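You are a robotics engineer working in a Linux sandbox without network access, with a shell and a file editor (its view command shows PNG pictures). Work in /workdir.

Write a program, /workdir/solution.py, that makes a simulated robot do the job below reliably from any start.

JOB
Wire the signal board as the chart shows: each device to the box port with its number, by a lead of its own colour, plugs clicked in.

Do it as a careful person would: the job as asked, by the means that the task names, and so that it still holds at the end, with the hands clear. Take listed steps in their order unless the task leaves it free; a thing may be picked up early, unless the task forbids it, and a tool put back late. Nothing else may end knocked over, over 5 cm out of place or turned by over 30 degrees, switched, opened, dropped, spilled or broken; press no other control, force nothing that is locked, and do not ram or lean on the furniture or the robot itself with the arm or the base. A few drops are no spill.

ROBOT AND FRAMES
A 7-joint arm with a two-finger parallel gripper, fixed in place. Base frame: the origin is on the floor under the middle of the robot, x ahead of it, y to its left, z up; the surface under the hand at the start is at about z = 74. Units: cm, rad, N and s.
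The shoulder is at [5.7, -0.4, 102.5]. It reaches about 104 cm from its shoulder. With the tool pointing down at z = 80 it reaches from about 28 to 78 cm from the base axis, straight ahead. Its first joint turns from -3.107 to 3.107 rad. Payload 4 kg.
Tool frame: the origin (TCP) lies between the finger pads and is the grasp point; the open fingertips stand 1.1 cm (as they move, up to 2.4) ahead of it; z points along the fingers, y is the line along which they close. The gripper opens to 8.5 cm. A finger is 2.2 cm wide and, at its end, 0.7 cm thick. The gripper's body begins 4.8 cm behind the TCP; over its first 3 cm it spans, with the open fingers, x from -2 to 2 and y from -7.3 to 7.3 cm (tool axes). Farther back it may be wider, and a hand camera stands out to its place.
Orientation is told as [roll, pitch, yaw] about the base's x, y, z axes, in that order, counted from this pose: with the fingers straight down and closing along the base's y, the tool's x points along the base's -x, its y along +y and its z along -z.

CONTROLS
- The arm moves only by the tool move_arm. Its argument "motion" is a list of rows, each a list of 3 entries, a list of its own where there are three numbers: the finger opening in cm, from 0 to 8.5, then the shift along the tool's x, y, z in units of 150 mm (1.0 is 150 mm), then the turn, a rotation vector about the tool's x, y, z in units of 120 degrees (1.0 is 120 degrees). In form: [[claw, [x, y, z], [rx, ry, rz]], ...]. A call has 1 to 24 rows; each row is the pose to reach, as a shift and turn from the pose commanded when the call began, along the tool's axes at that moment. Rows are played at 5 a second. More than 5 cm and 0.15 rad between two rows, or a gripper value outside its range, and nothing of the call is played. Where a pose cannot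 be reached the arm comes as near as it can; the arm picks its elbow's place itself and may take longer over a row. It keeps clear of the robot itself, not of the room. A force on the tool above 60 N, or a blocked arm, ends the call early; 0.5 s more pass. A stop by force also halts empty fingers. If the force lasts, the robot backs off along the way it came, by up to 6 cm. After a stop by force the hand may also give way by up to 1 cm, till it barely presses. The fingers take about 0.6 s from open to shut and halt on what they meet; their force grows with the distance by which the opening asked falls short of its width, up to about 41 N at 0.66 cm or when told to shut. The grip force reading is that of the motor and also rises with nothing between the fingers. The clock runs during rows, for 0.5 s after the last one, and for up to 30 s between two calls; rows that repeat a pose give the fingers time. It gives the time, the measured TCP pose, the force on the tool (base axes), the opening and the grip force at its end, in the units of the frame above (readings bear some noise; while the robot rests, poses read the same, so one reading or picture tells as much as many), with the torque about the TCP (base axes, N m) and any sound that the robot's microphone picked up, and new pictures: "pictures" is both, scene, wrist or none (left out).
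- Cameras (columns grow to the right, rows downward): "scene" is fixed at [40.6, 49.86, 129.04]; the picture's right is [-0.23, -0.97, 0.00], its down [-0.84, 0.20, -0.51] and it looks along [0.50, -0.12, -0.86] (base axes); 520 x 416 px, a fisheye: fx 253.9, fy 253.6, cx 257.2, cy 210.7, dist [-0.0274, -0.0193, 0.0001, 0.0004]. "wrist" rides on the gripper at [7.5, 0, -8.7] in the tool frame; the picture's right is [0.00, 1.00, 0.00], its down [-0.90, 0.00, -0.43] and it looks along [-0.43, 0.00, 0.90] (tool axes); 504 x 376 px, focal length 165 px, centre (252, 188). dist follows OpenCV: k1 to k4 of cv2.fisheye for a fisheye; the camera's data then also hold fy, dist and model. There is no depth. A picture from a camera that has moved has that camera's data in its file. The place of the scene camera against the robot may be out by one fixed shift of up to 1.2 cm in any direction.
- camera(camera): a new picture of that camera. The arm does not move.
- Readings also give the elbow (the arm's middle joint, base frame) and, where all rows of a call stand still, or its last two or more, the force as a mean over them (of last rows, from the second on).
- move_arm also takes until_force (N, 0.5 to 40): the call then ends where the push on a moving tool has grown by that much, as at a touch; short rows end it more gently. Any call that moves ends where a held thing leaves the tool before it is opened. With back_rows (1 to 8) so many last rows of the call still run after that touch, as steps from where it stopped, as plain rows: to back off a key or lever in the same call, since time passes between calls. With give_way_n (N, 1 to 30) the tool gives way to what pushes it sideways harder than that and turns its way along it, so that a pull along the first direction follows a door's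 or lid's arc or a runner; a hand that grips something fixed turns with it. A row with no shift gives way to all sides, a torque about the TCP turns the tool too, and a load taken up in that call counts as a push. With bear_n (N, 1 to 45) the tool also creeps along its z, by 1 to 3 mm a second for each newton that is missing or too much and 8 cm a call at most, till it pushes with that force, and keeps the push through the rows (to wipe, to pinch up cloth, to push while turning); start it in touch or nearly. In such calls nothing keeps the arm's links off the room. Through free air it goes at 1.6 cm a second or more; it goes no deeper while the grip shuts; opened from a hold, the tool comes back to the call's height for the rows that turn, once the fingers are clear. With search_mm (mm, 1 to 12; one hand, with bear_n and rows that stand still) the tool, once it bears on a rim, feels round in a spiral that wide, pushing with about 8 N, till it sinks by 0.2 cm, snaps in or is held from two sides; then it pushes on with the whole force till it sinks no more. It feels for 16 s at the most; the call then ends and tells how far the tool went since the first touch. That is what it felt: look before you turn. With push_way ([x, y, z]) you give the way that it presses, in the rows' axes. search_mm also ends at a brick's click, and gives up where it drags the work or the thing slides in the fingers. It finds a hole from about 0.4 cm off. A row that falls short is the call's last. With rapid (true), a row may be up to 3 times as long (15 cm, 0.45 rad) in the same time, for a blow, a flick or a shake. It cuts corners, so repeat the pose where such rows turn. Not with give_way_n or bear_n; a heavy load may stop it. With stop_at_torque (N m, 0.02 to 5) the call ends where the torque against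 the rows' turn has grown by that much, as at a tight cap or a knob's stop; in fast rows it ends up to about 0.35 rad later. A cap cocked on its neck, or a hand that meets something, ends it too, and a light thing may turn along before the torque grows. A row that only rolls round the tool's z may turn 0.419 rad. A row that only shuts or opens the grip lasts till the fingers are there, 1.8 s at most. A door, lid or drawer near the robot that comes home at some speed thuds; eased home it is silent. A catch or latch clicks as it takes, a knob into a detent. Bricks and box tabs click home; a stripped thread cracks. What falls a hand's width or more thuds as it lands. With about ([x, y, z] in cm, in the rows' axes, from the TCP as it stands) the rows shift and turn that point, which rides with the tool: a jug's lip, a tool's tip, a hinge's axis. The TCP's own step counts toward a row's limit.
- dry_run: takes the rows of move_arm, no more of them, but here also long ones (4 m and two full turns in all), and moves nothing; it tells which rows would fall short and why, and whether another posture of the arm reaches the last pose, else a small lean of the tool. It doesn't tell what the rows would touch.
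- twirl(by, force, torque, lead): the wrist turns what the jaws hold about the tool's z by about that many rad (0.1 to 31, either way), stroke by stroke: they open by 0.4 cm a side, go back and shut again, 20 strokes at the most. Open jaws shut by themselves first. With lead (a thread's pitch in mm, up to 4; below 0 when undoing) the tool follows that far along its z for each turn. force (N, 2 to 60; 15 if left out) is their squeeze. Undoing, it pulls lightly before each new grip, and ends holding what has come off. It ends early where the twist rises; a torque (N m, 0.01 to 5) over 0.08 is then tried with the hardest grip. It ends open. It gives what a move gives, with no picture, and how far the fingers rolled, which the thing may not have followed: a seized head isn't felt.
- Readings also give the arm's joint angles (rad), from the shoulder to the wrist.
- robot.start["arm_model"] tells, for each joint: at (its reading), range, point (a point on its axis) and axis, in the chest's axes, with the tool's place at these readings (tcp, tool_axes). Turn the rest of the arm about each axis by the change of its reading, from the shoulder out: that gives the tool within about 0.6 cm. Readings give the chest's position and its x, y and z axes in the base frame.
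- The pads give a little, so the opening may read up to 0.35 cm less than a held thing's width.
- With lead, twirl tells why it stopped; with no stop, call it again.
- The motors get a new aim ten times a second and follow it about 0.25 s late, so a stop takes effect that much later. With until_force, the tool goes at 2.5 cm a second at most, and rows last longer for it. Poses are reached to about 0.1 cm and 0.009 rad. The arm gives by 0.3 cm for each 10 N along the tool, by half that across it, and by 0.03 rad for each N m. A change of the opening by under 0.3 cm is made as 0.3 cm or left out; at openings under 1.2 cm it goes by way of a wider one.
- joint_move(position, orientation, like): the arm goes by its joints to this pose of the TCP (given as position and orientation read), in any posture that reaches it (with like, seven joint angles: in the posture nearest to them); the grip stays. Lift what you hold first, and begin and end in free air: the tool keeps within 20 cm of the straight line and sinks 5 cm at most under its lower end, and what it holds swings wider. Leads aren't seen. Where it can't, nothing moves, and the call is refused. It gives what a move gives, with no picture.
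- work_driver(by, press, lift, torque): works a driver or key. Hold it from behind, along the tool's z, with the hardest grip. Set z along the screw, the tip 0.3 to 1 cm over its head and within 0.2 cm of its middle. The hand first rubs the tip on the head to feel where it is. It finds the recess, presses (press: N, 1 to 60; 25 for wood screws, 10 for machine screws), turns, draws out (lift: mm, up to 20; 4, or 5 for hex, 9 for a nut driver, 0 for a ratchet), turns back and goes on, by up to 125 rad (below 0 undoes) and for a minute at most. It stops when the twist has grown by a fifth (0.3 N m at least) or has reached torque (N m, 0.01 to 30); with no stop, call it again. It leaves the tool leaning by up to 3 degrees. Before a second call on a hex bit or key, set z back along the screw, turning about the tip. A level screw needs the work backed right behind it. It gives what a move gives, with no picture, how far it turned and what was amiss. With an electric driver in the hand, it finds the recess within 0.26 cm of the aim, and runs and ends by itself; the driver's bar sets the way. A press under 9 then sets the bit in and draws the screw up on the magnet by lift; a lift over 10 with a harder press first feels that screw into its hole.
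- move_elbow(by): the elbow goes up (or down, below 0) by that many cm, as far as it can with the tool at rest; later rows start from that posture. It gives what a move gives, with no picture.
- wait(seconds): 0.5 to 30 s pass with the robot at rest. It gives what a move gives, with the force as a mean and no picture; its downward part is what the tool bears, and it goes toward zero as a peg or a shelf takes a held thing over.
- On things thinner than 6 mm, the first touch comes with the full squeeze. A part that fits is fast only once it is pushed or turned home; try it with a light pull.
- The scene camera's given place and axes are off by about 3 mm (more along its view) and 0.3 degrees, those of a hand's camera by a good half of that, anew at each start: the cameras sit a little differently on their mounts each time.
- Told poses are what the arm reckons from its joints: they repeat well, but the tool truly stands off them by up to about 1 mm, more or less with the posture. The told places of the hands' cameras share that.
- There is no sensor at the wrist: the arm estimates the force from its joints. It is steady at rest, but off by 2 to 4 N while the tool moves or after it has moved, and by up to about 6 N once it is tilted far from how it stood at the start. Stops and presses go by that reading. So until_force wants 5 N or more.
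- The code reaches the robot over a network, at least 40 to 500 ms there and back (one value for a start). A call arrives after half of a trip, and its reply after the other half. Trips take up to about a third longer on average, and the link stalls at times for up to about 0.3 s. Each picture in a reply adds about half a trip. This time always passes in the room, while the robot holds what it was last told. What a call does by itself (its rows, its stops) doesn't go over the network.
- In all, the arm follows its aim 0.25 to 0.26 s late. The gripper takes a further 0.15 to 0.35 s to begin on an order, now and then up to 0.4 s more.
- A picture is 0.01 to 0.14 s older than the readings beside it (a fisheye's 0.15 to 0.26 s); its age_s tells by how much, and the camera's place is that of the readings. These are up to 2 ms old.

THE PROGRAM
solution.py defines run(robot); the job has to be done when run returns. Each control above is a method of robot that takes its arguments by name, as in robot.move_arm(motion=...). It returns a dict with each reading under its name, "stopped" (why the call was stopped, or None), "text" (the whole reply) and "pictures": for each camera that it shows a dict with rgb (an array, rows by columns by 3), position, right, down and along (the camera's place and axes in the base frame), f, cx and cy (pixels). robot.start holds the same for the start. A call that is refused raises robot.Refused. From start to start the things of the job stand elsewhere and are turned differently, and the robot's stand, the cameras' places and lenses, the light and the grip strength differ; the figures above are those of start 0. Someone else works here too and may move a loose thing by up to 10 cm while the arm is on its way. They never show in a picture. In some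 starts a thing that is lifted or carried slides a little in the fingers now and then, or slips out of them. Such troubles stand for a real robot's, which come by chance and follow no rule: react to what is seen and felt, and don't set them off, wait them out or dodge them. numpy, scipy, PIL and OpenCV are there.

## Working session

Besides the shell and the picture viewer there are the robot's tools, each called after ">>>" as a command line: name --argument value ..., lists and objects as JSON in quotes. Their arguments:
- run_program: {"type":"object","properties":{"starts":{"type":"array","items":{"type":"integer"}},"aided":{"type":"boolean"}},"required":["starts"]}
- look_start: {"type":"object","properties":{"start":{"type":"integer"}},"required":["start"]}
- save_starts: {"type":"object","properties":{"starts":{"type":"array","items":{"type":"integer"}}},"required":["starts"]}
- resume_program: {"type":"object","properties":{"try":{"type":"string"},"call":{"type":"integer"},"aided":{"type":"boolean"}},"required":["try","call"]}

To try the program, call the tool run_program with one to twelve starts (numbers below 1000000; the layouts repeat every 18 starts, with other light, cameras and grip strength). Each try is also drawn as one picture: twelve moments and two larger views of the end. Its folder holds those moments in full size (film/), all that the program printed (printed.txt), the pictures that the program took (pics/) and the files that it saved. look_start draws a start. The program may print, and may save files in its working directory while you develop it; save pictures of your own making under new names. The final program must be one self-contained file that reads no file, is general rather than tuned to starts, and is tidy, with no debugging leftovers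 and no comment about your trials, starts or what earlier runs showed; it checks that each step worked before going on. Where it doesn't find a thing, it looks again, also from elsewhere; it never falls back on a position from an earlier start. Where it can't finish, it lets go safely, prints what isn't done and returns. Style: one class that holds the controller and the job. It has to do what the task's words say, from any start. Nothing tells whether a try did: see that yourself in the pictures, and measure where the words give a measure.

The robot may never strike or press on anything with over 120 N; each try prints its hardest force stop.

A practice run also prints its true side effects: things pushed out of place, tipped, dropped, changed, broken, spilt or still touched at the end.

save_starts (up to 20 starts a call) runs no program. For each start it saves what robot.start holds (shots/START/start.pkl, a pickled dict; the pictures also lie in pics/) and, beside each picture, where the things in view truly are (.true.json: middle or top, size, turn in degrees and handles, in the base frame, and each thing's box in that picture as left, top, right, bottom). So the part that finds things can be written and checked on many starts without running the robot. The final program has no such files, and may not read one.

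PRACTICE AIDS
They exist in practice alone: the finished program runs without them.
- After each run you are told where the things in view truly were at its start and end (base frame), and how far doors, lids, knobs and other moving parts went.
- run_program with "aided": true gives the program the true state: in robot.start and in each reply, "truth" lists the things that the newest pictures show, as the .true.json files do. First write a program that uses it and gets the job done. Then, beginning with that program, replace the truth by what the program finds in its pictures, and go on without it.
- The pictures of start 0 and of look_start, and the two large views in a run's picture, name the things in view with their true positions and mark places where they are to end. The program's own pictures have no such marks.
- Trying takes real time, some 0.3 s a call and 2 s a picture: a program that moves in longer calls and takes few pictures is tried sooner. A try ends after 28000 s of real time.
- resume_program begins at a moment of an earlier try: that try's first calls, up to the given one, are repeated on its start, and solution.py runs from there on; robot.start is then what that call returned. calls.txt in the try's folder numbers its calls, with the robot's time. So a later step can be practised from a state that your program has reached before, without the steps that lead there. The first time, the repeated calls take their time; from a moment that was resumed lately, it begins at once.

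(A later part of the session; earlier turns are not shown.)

View /workdir/v/end_124.png

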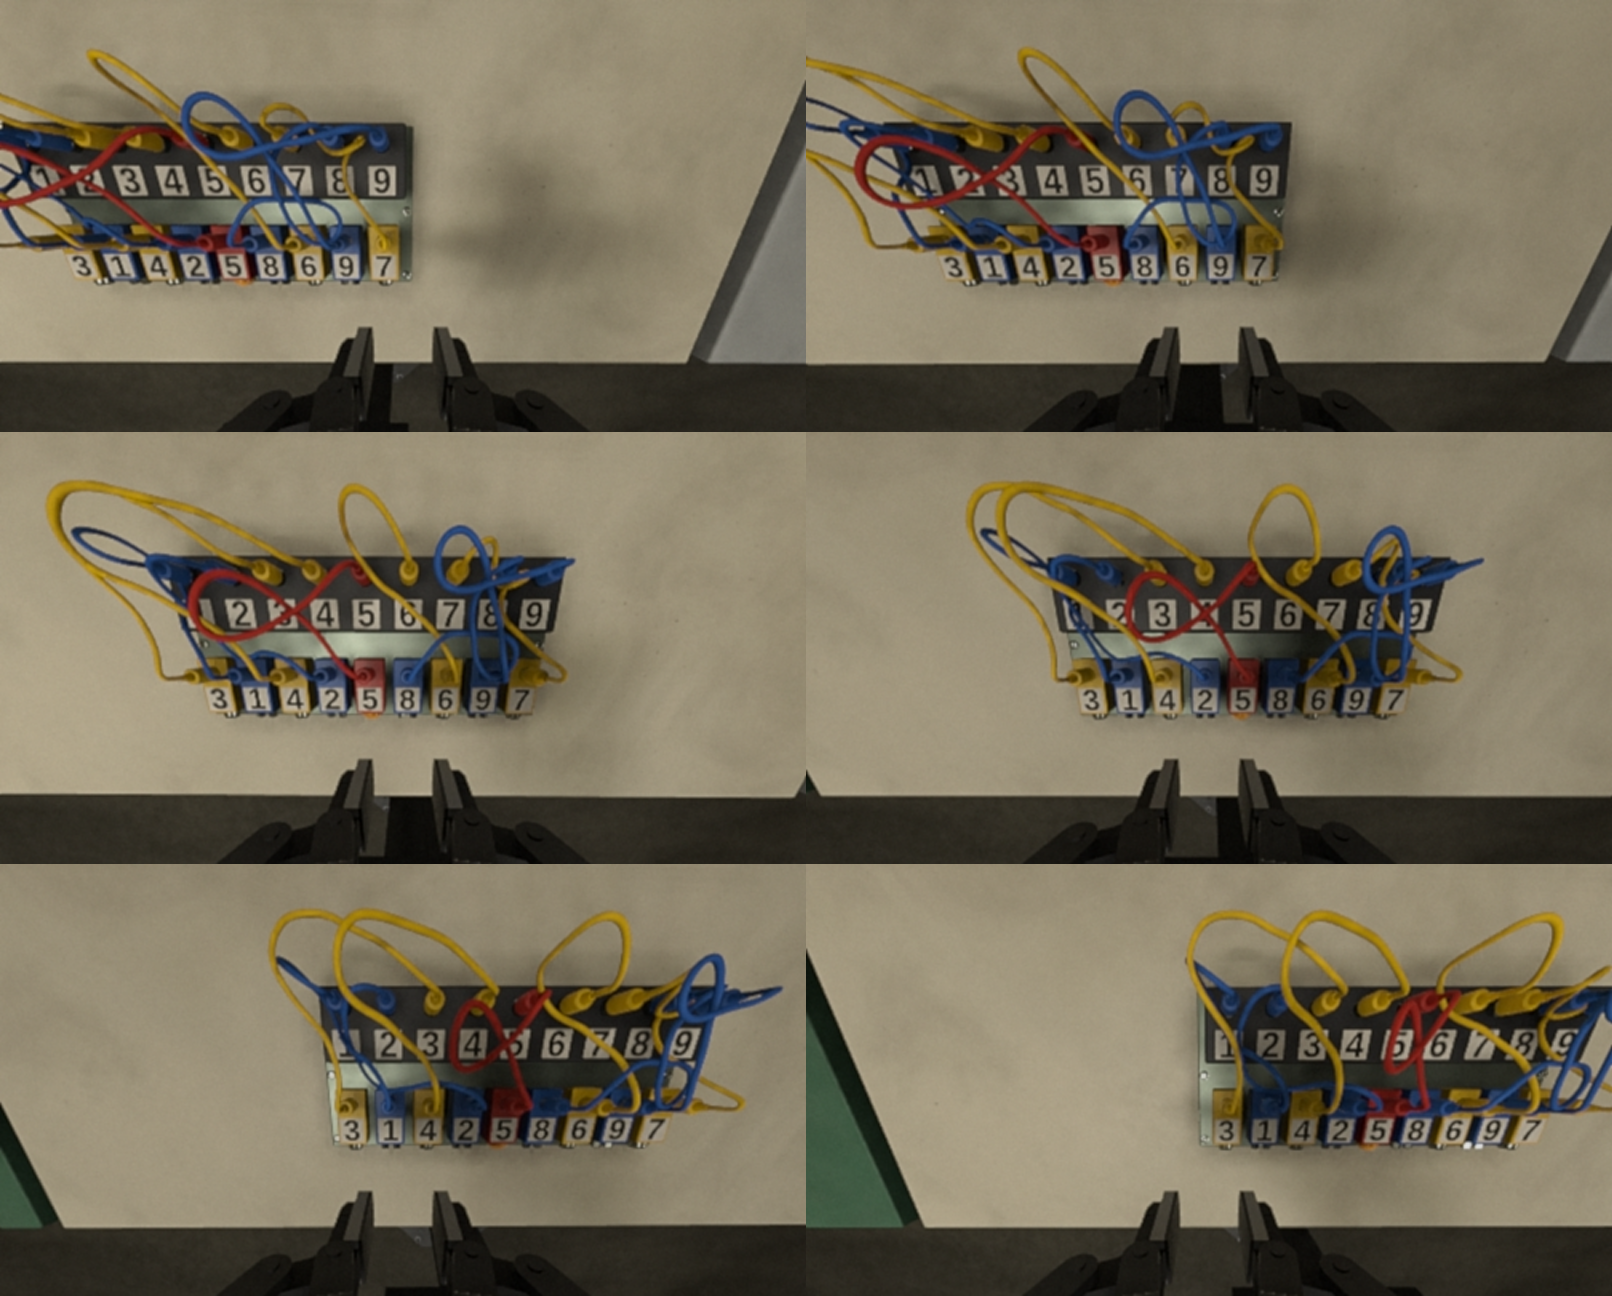

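View /workdir/v/end_125.png

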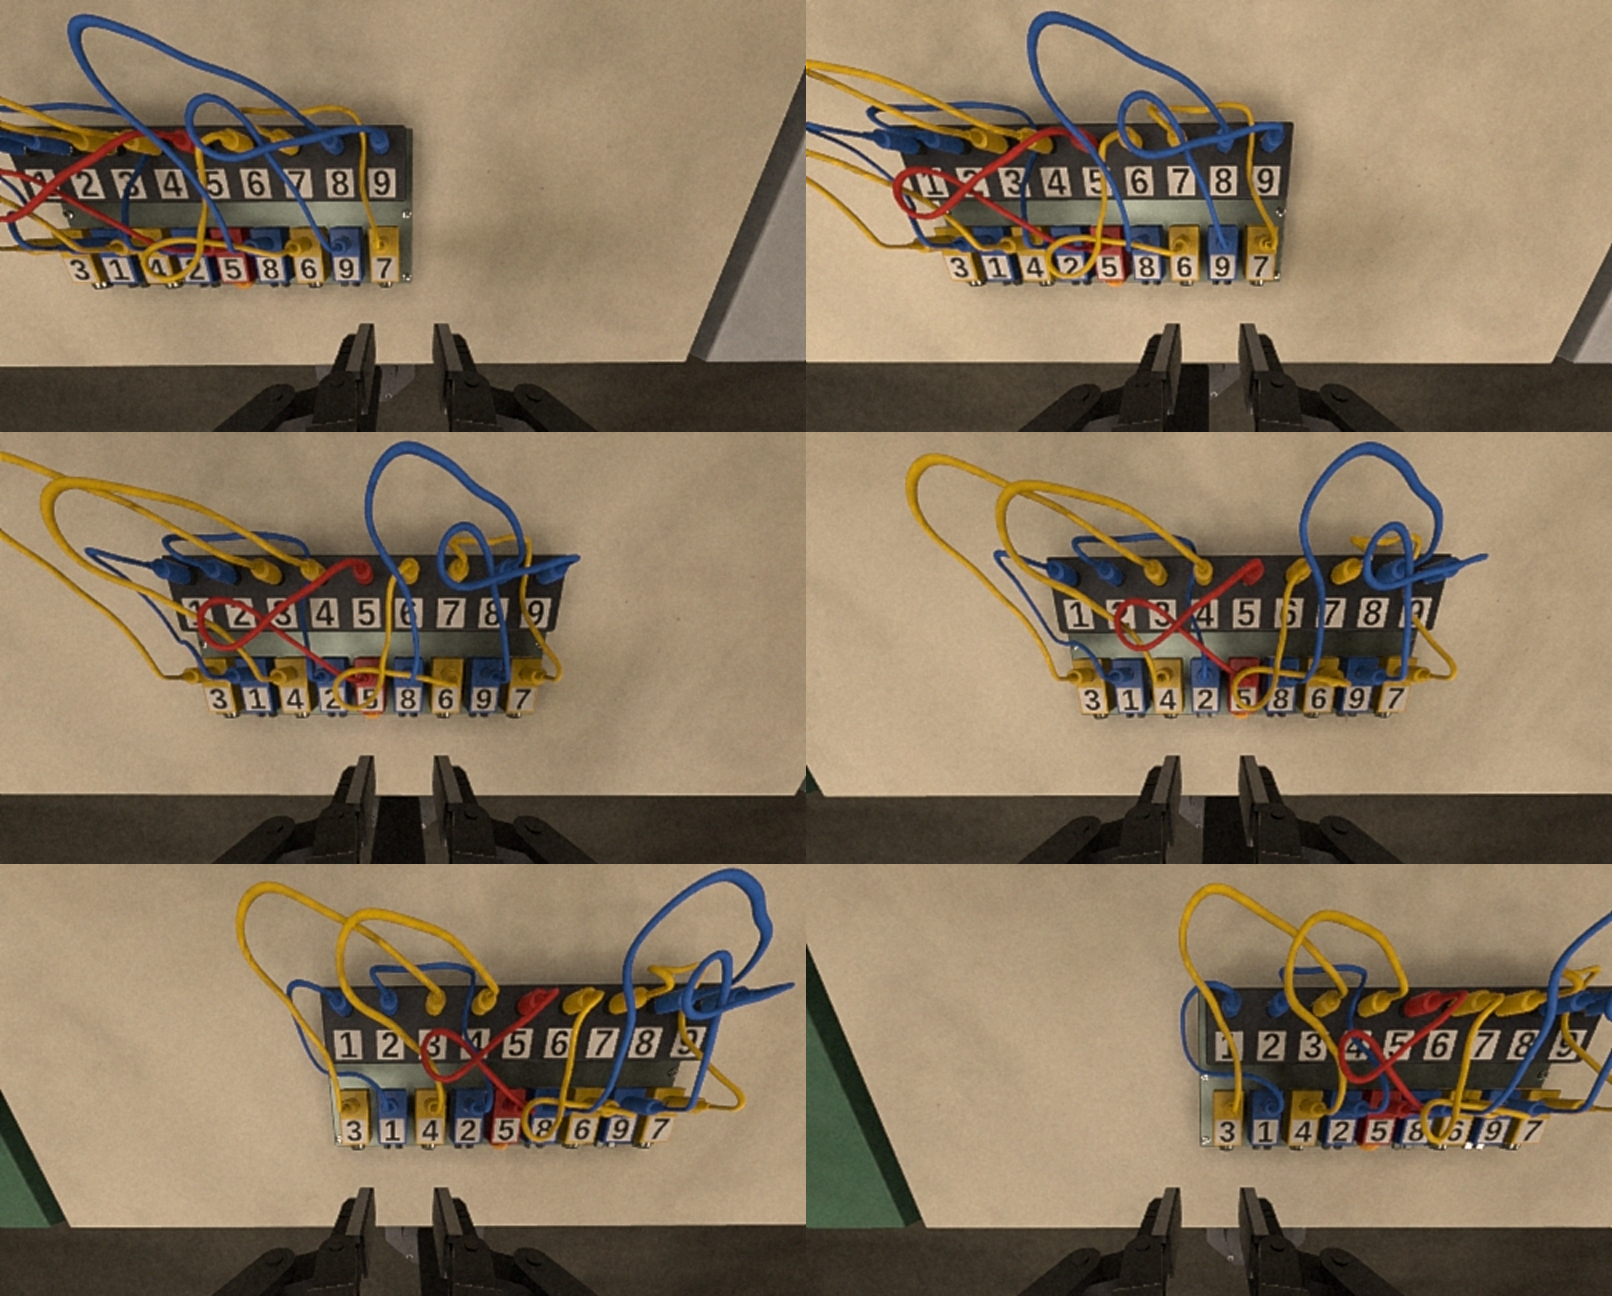

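View /workdir/v/end_126.png

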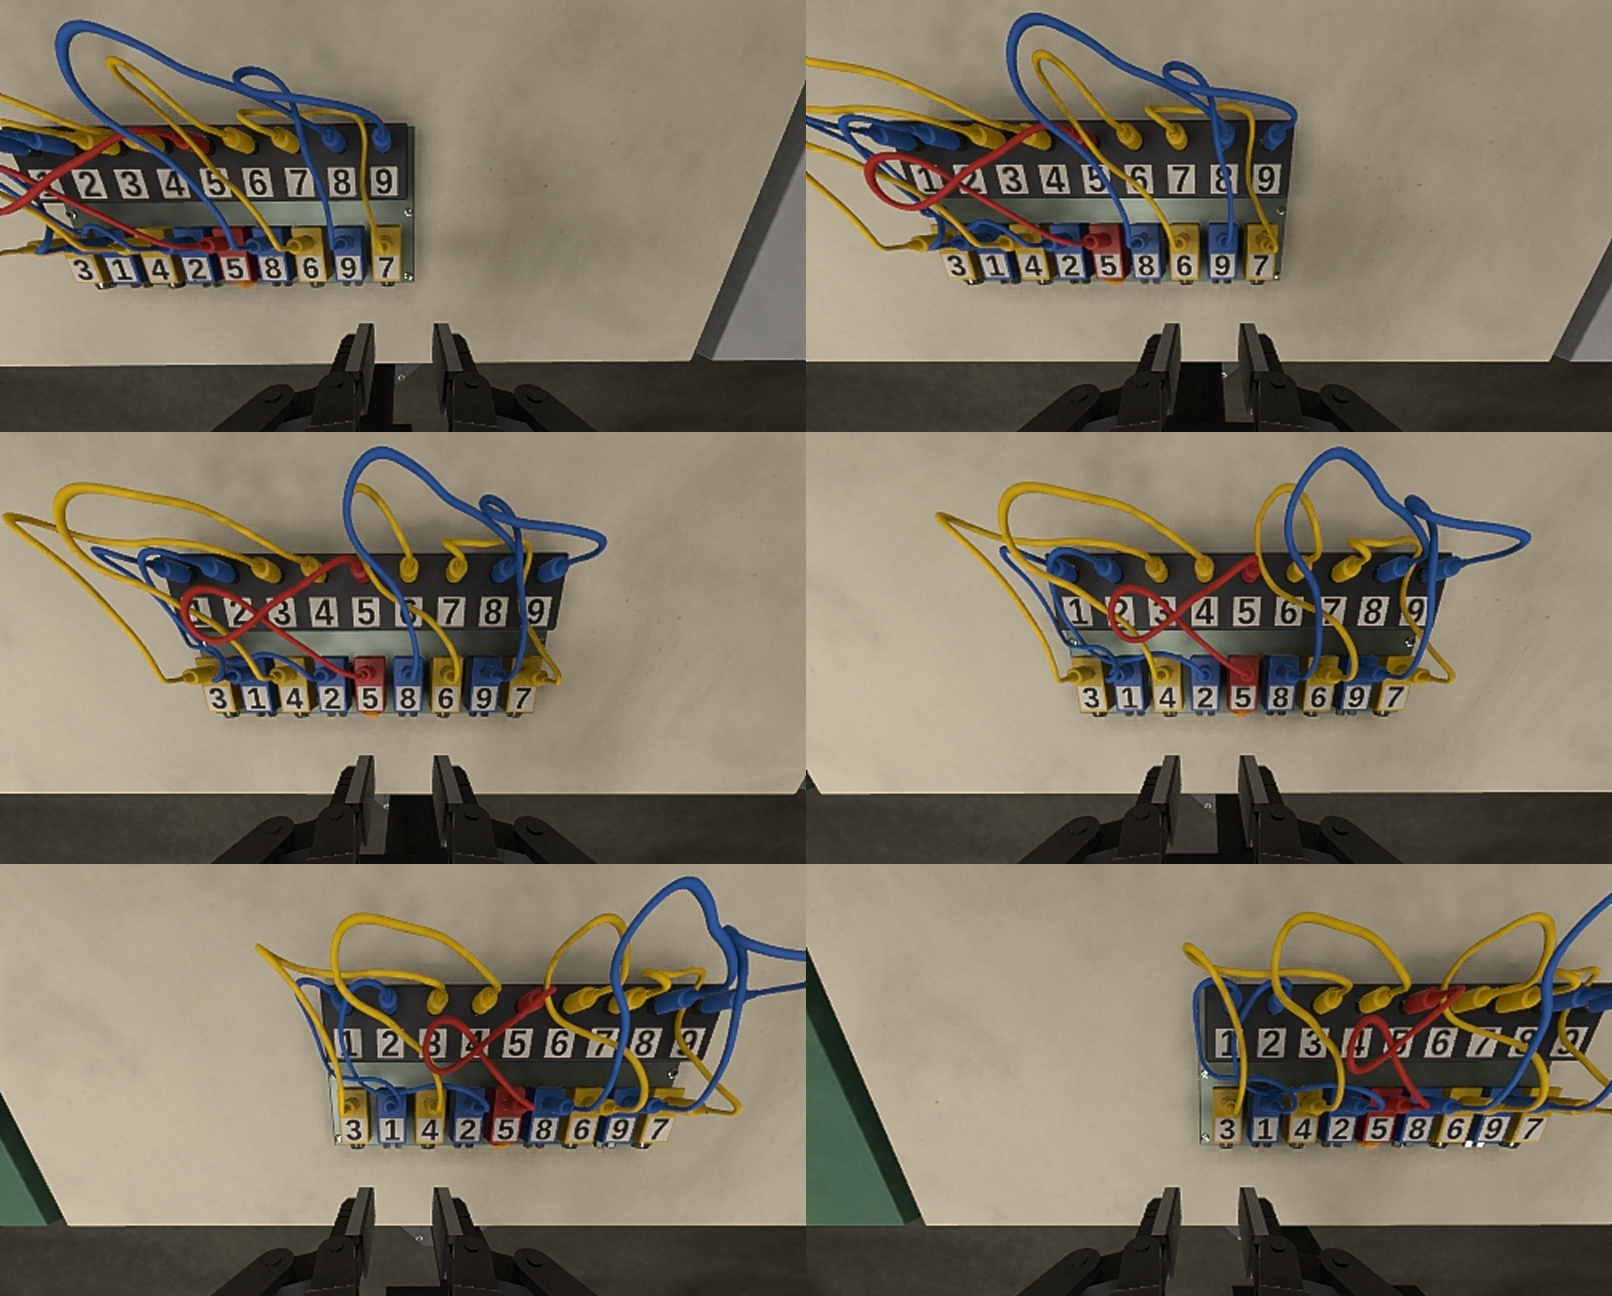

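View /workdir/v/end_127.png

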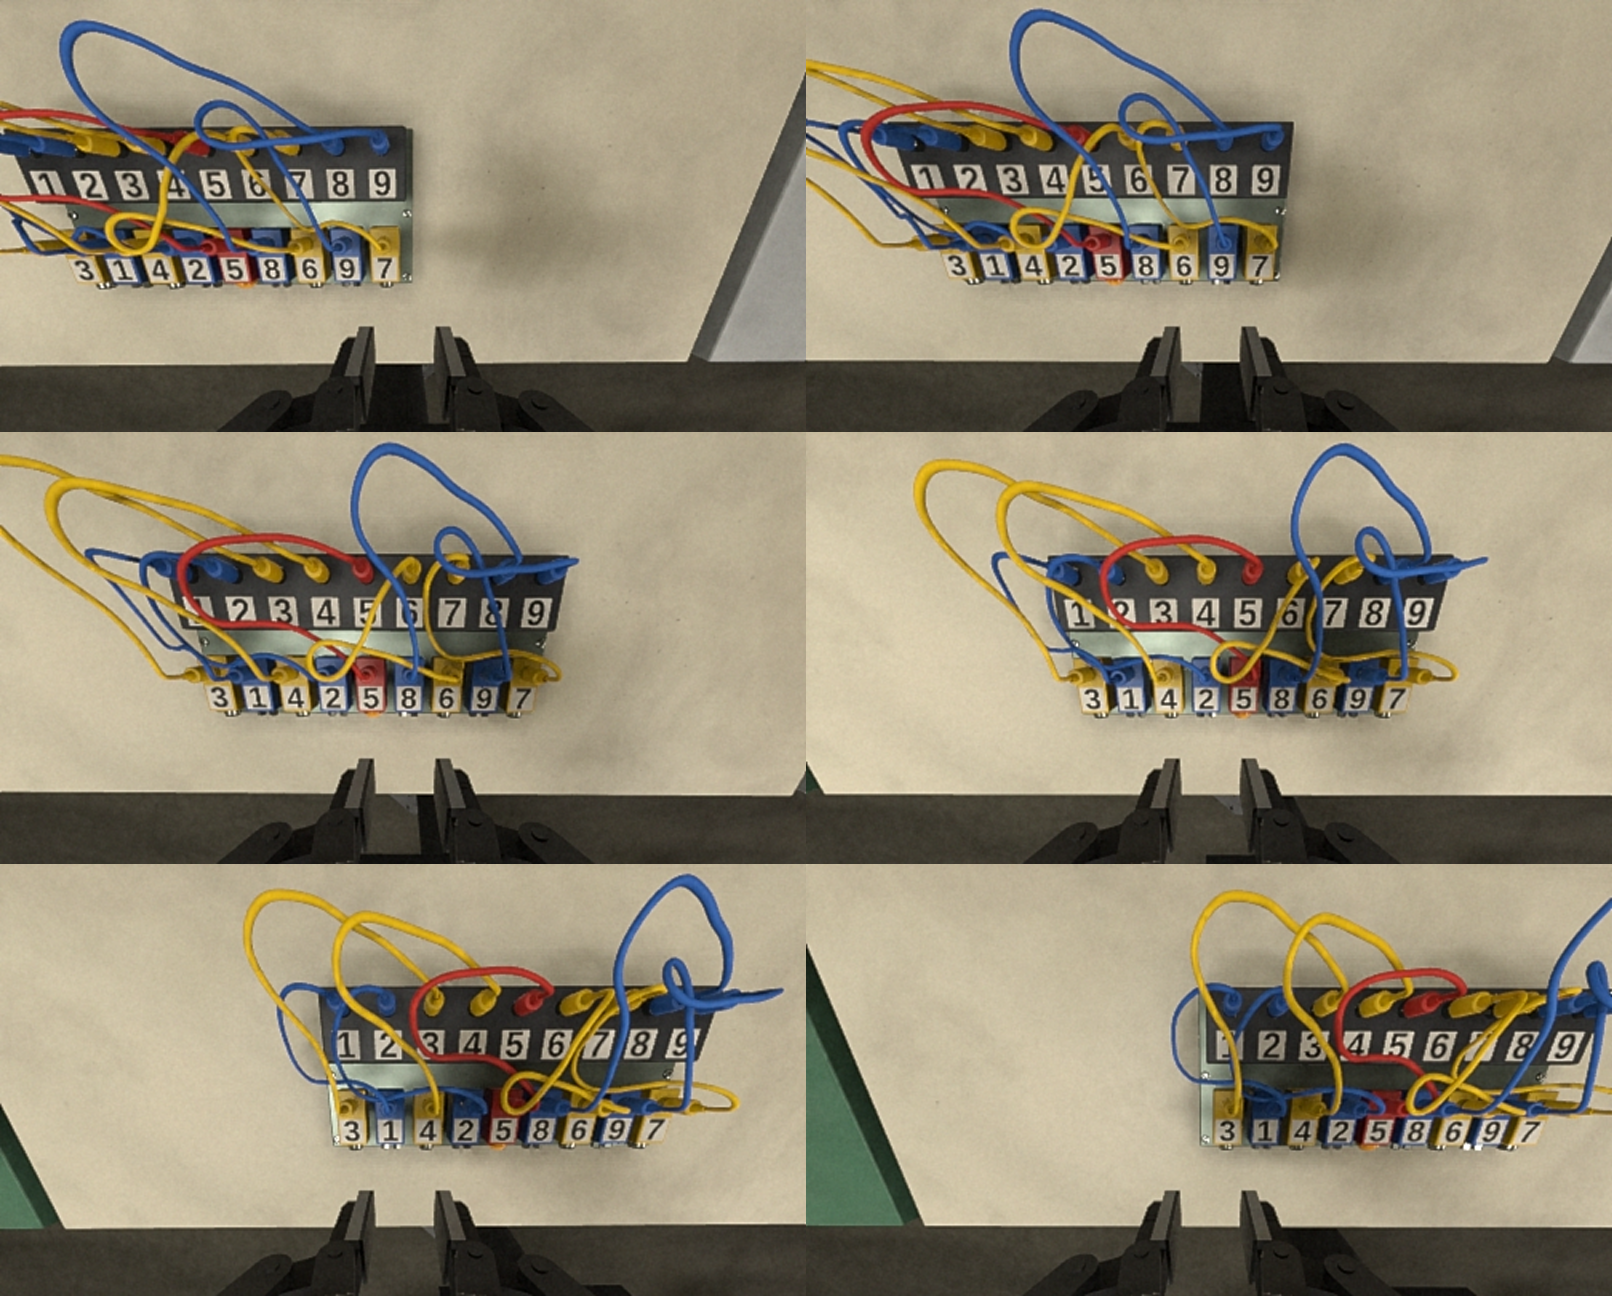

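View /workdir/v/end_128.png

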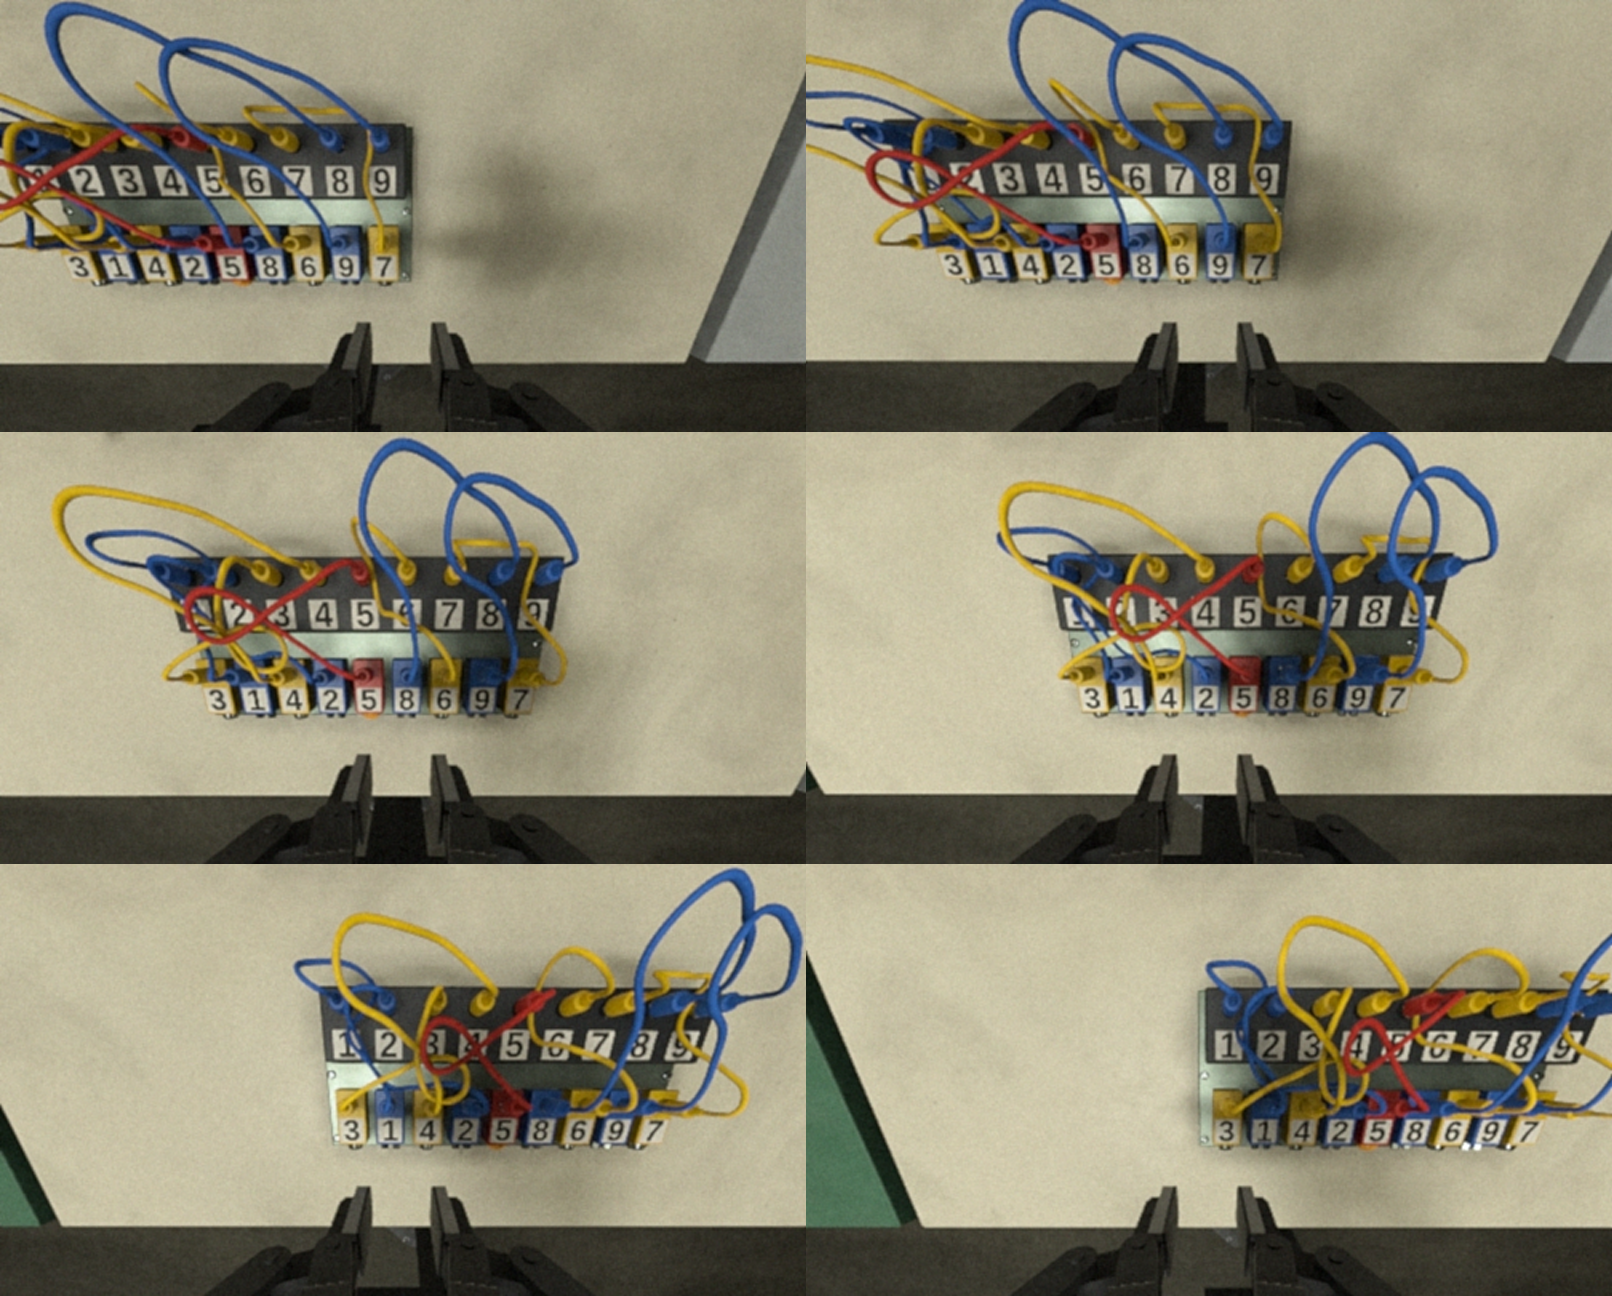

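View /workdir/v/end_129.png

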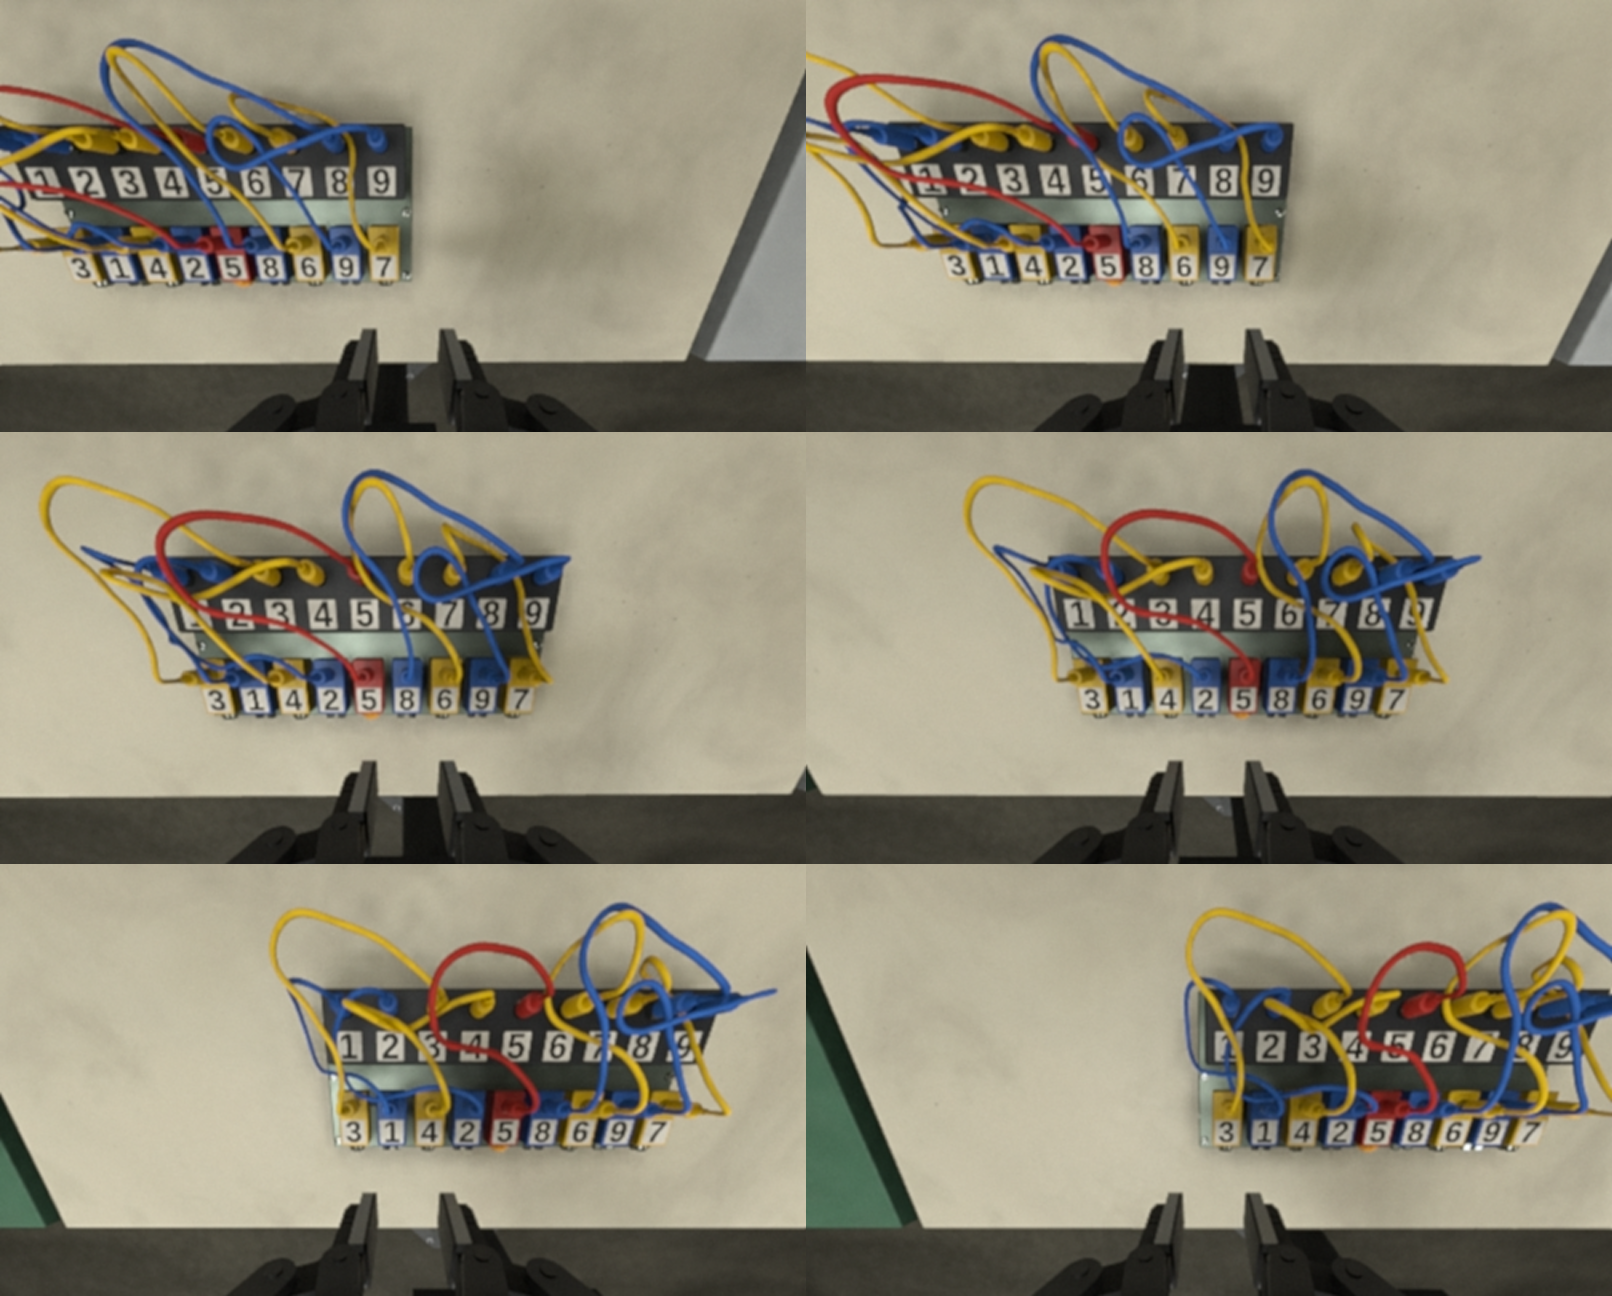

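View /workdir/v/end_130.png

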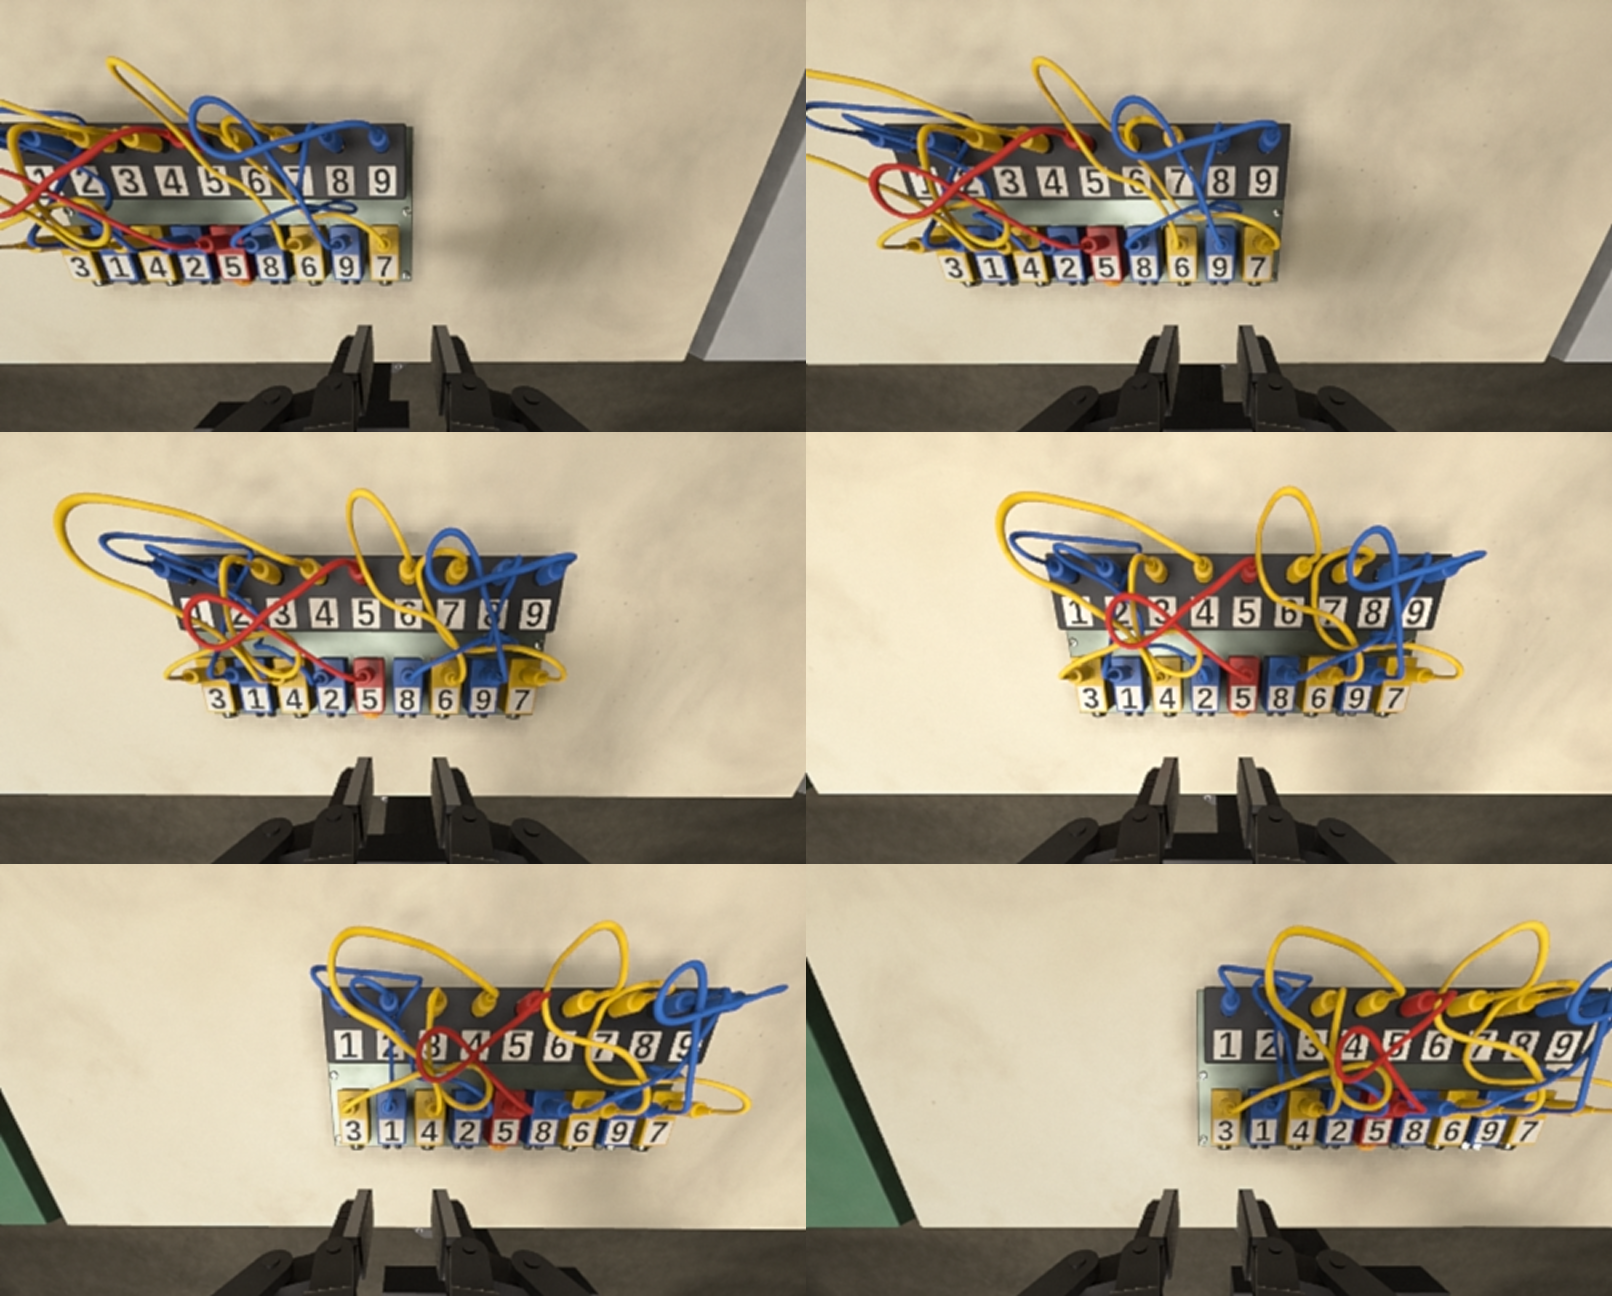

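View /workdir/v/end_131.png

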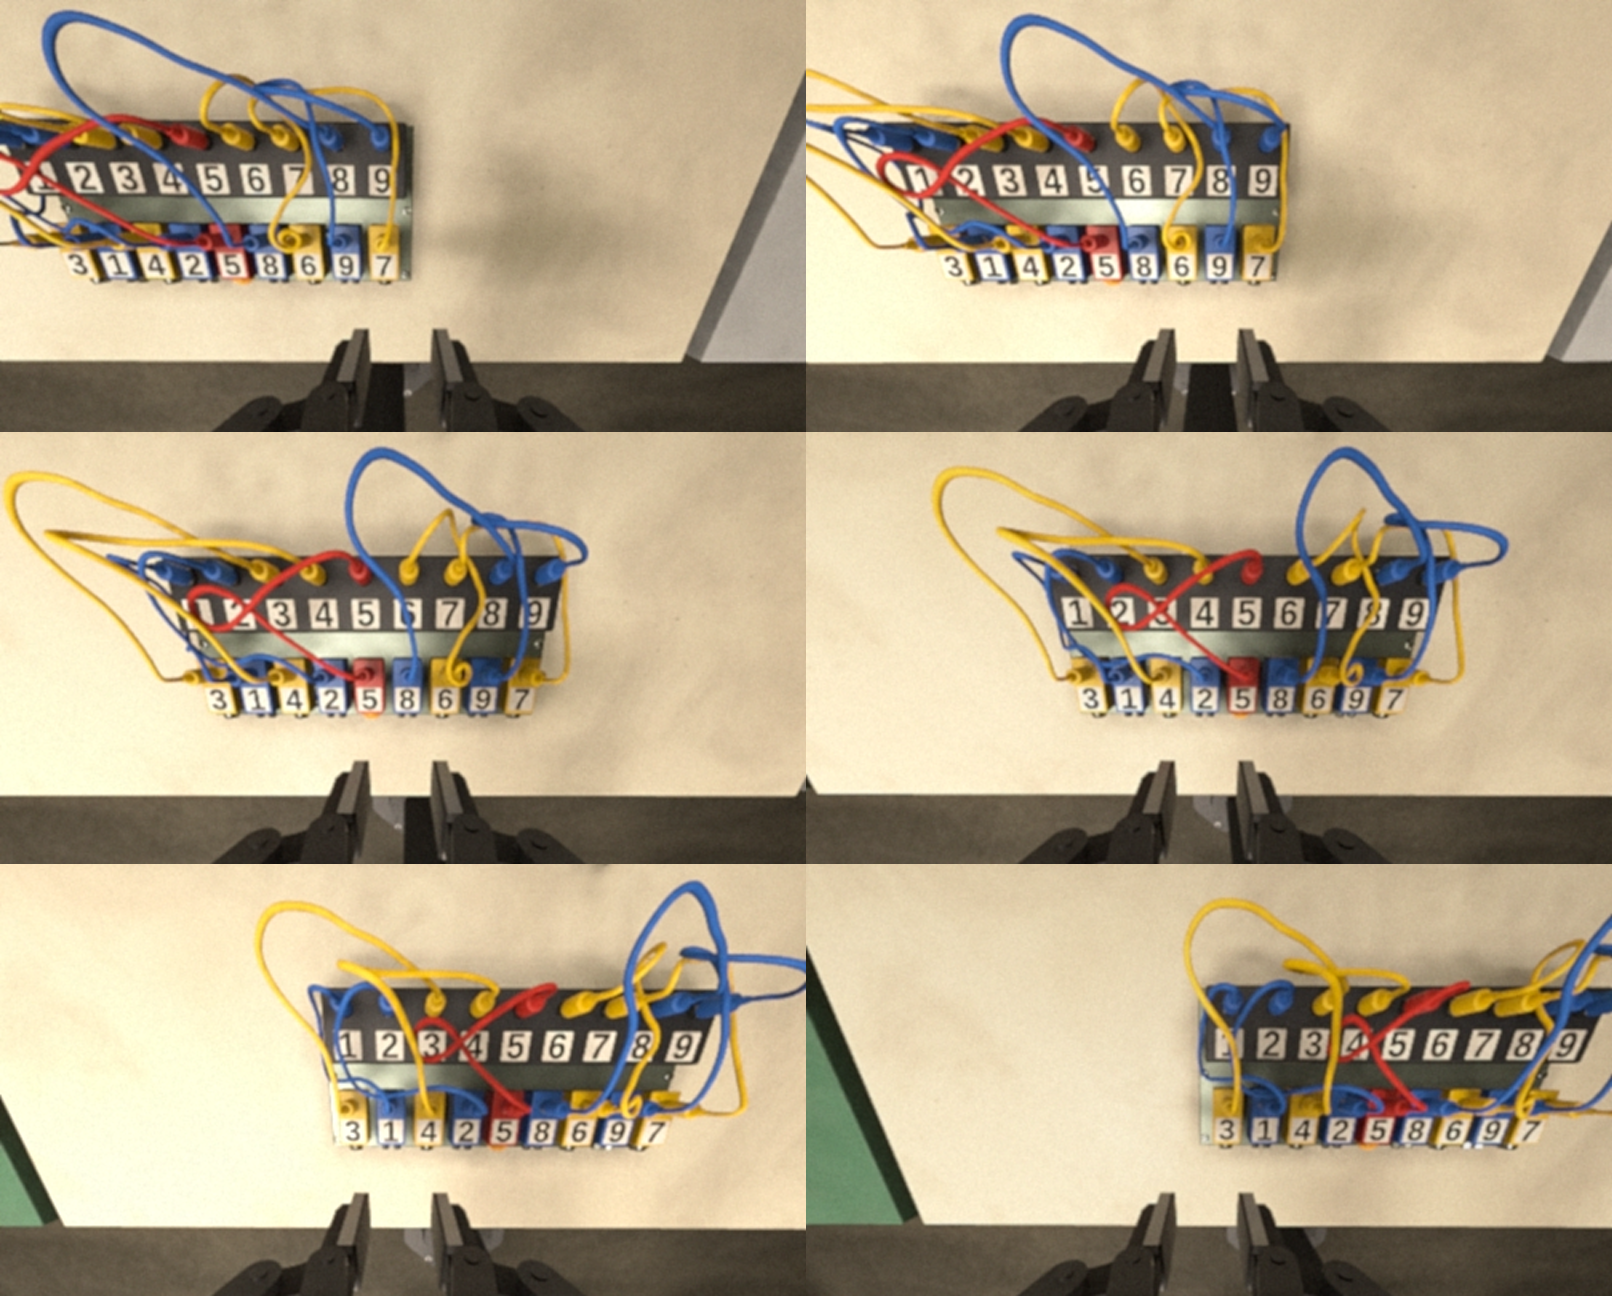

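```bash
cd /workdir; cat > v/zoom89.py <<'E'
import glob,os,cv2,numpy as np
boxes=[(110,20,270,130),(190,20,350,130),(250,10,410,120),(320,10,480,120)]
for s in (126,131):
    fs=sorted(glob.glob(f'runs/083_start{s}/pics/*_wrist.png'),key=lambda f:int(os.path.basename(f).split('_')[0]))
    tiles=[]
    for f,(a,b,c,d) in zip(fs[-6:-2],boxes):
        im=cv2.imread(f)[b:d,a:c].astype(np.float32)/255
        im=(im**0.7*255).astype(np.uint8)
        tiles.append(cv2.resize(im,None,fx=5,fy=5,interpolation=cv2.INTER_CUBIC))
    cv2.imwrite(f'v/z_{s}.png',np.vstack([np.hstack(tiles[:2]),np.hstack(tiles[2:])]))
E
python3 v/zoom89.py
```

```text
(no output)
```

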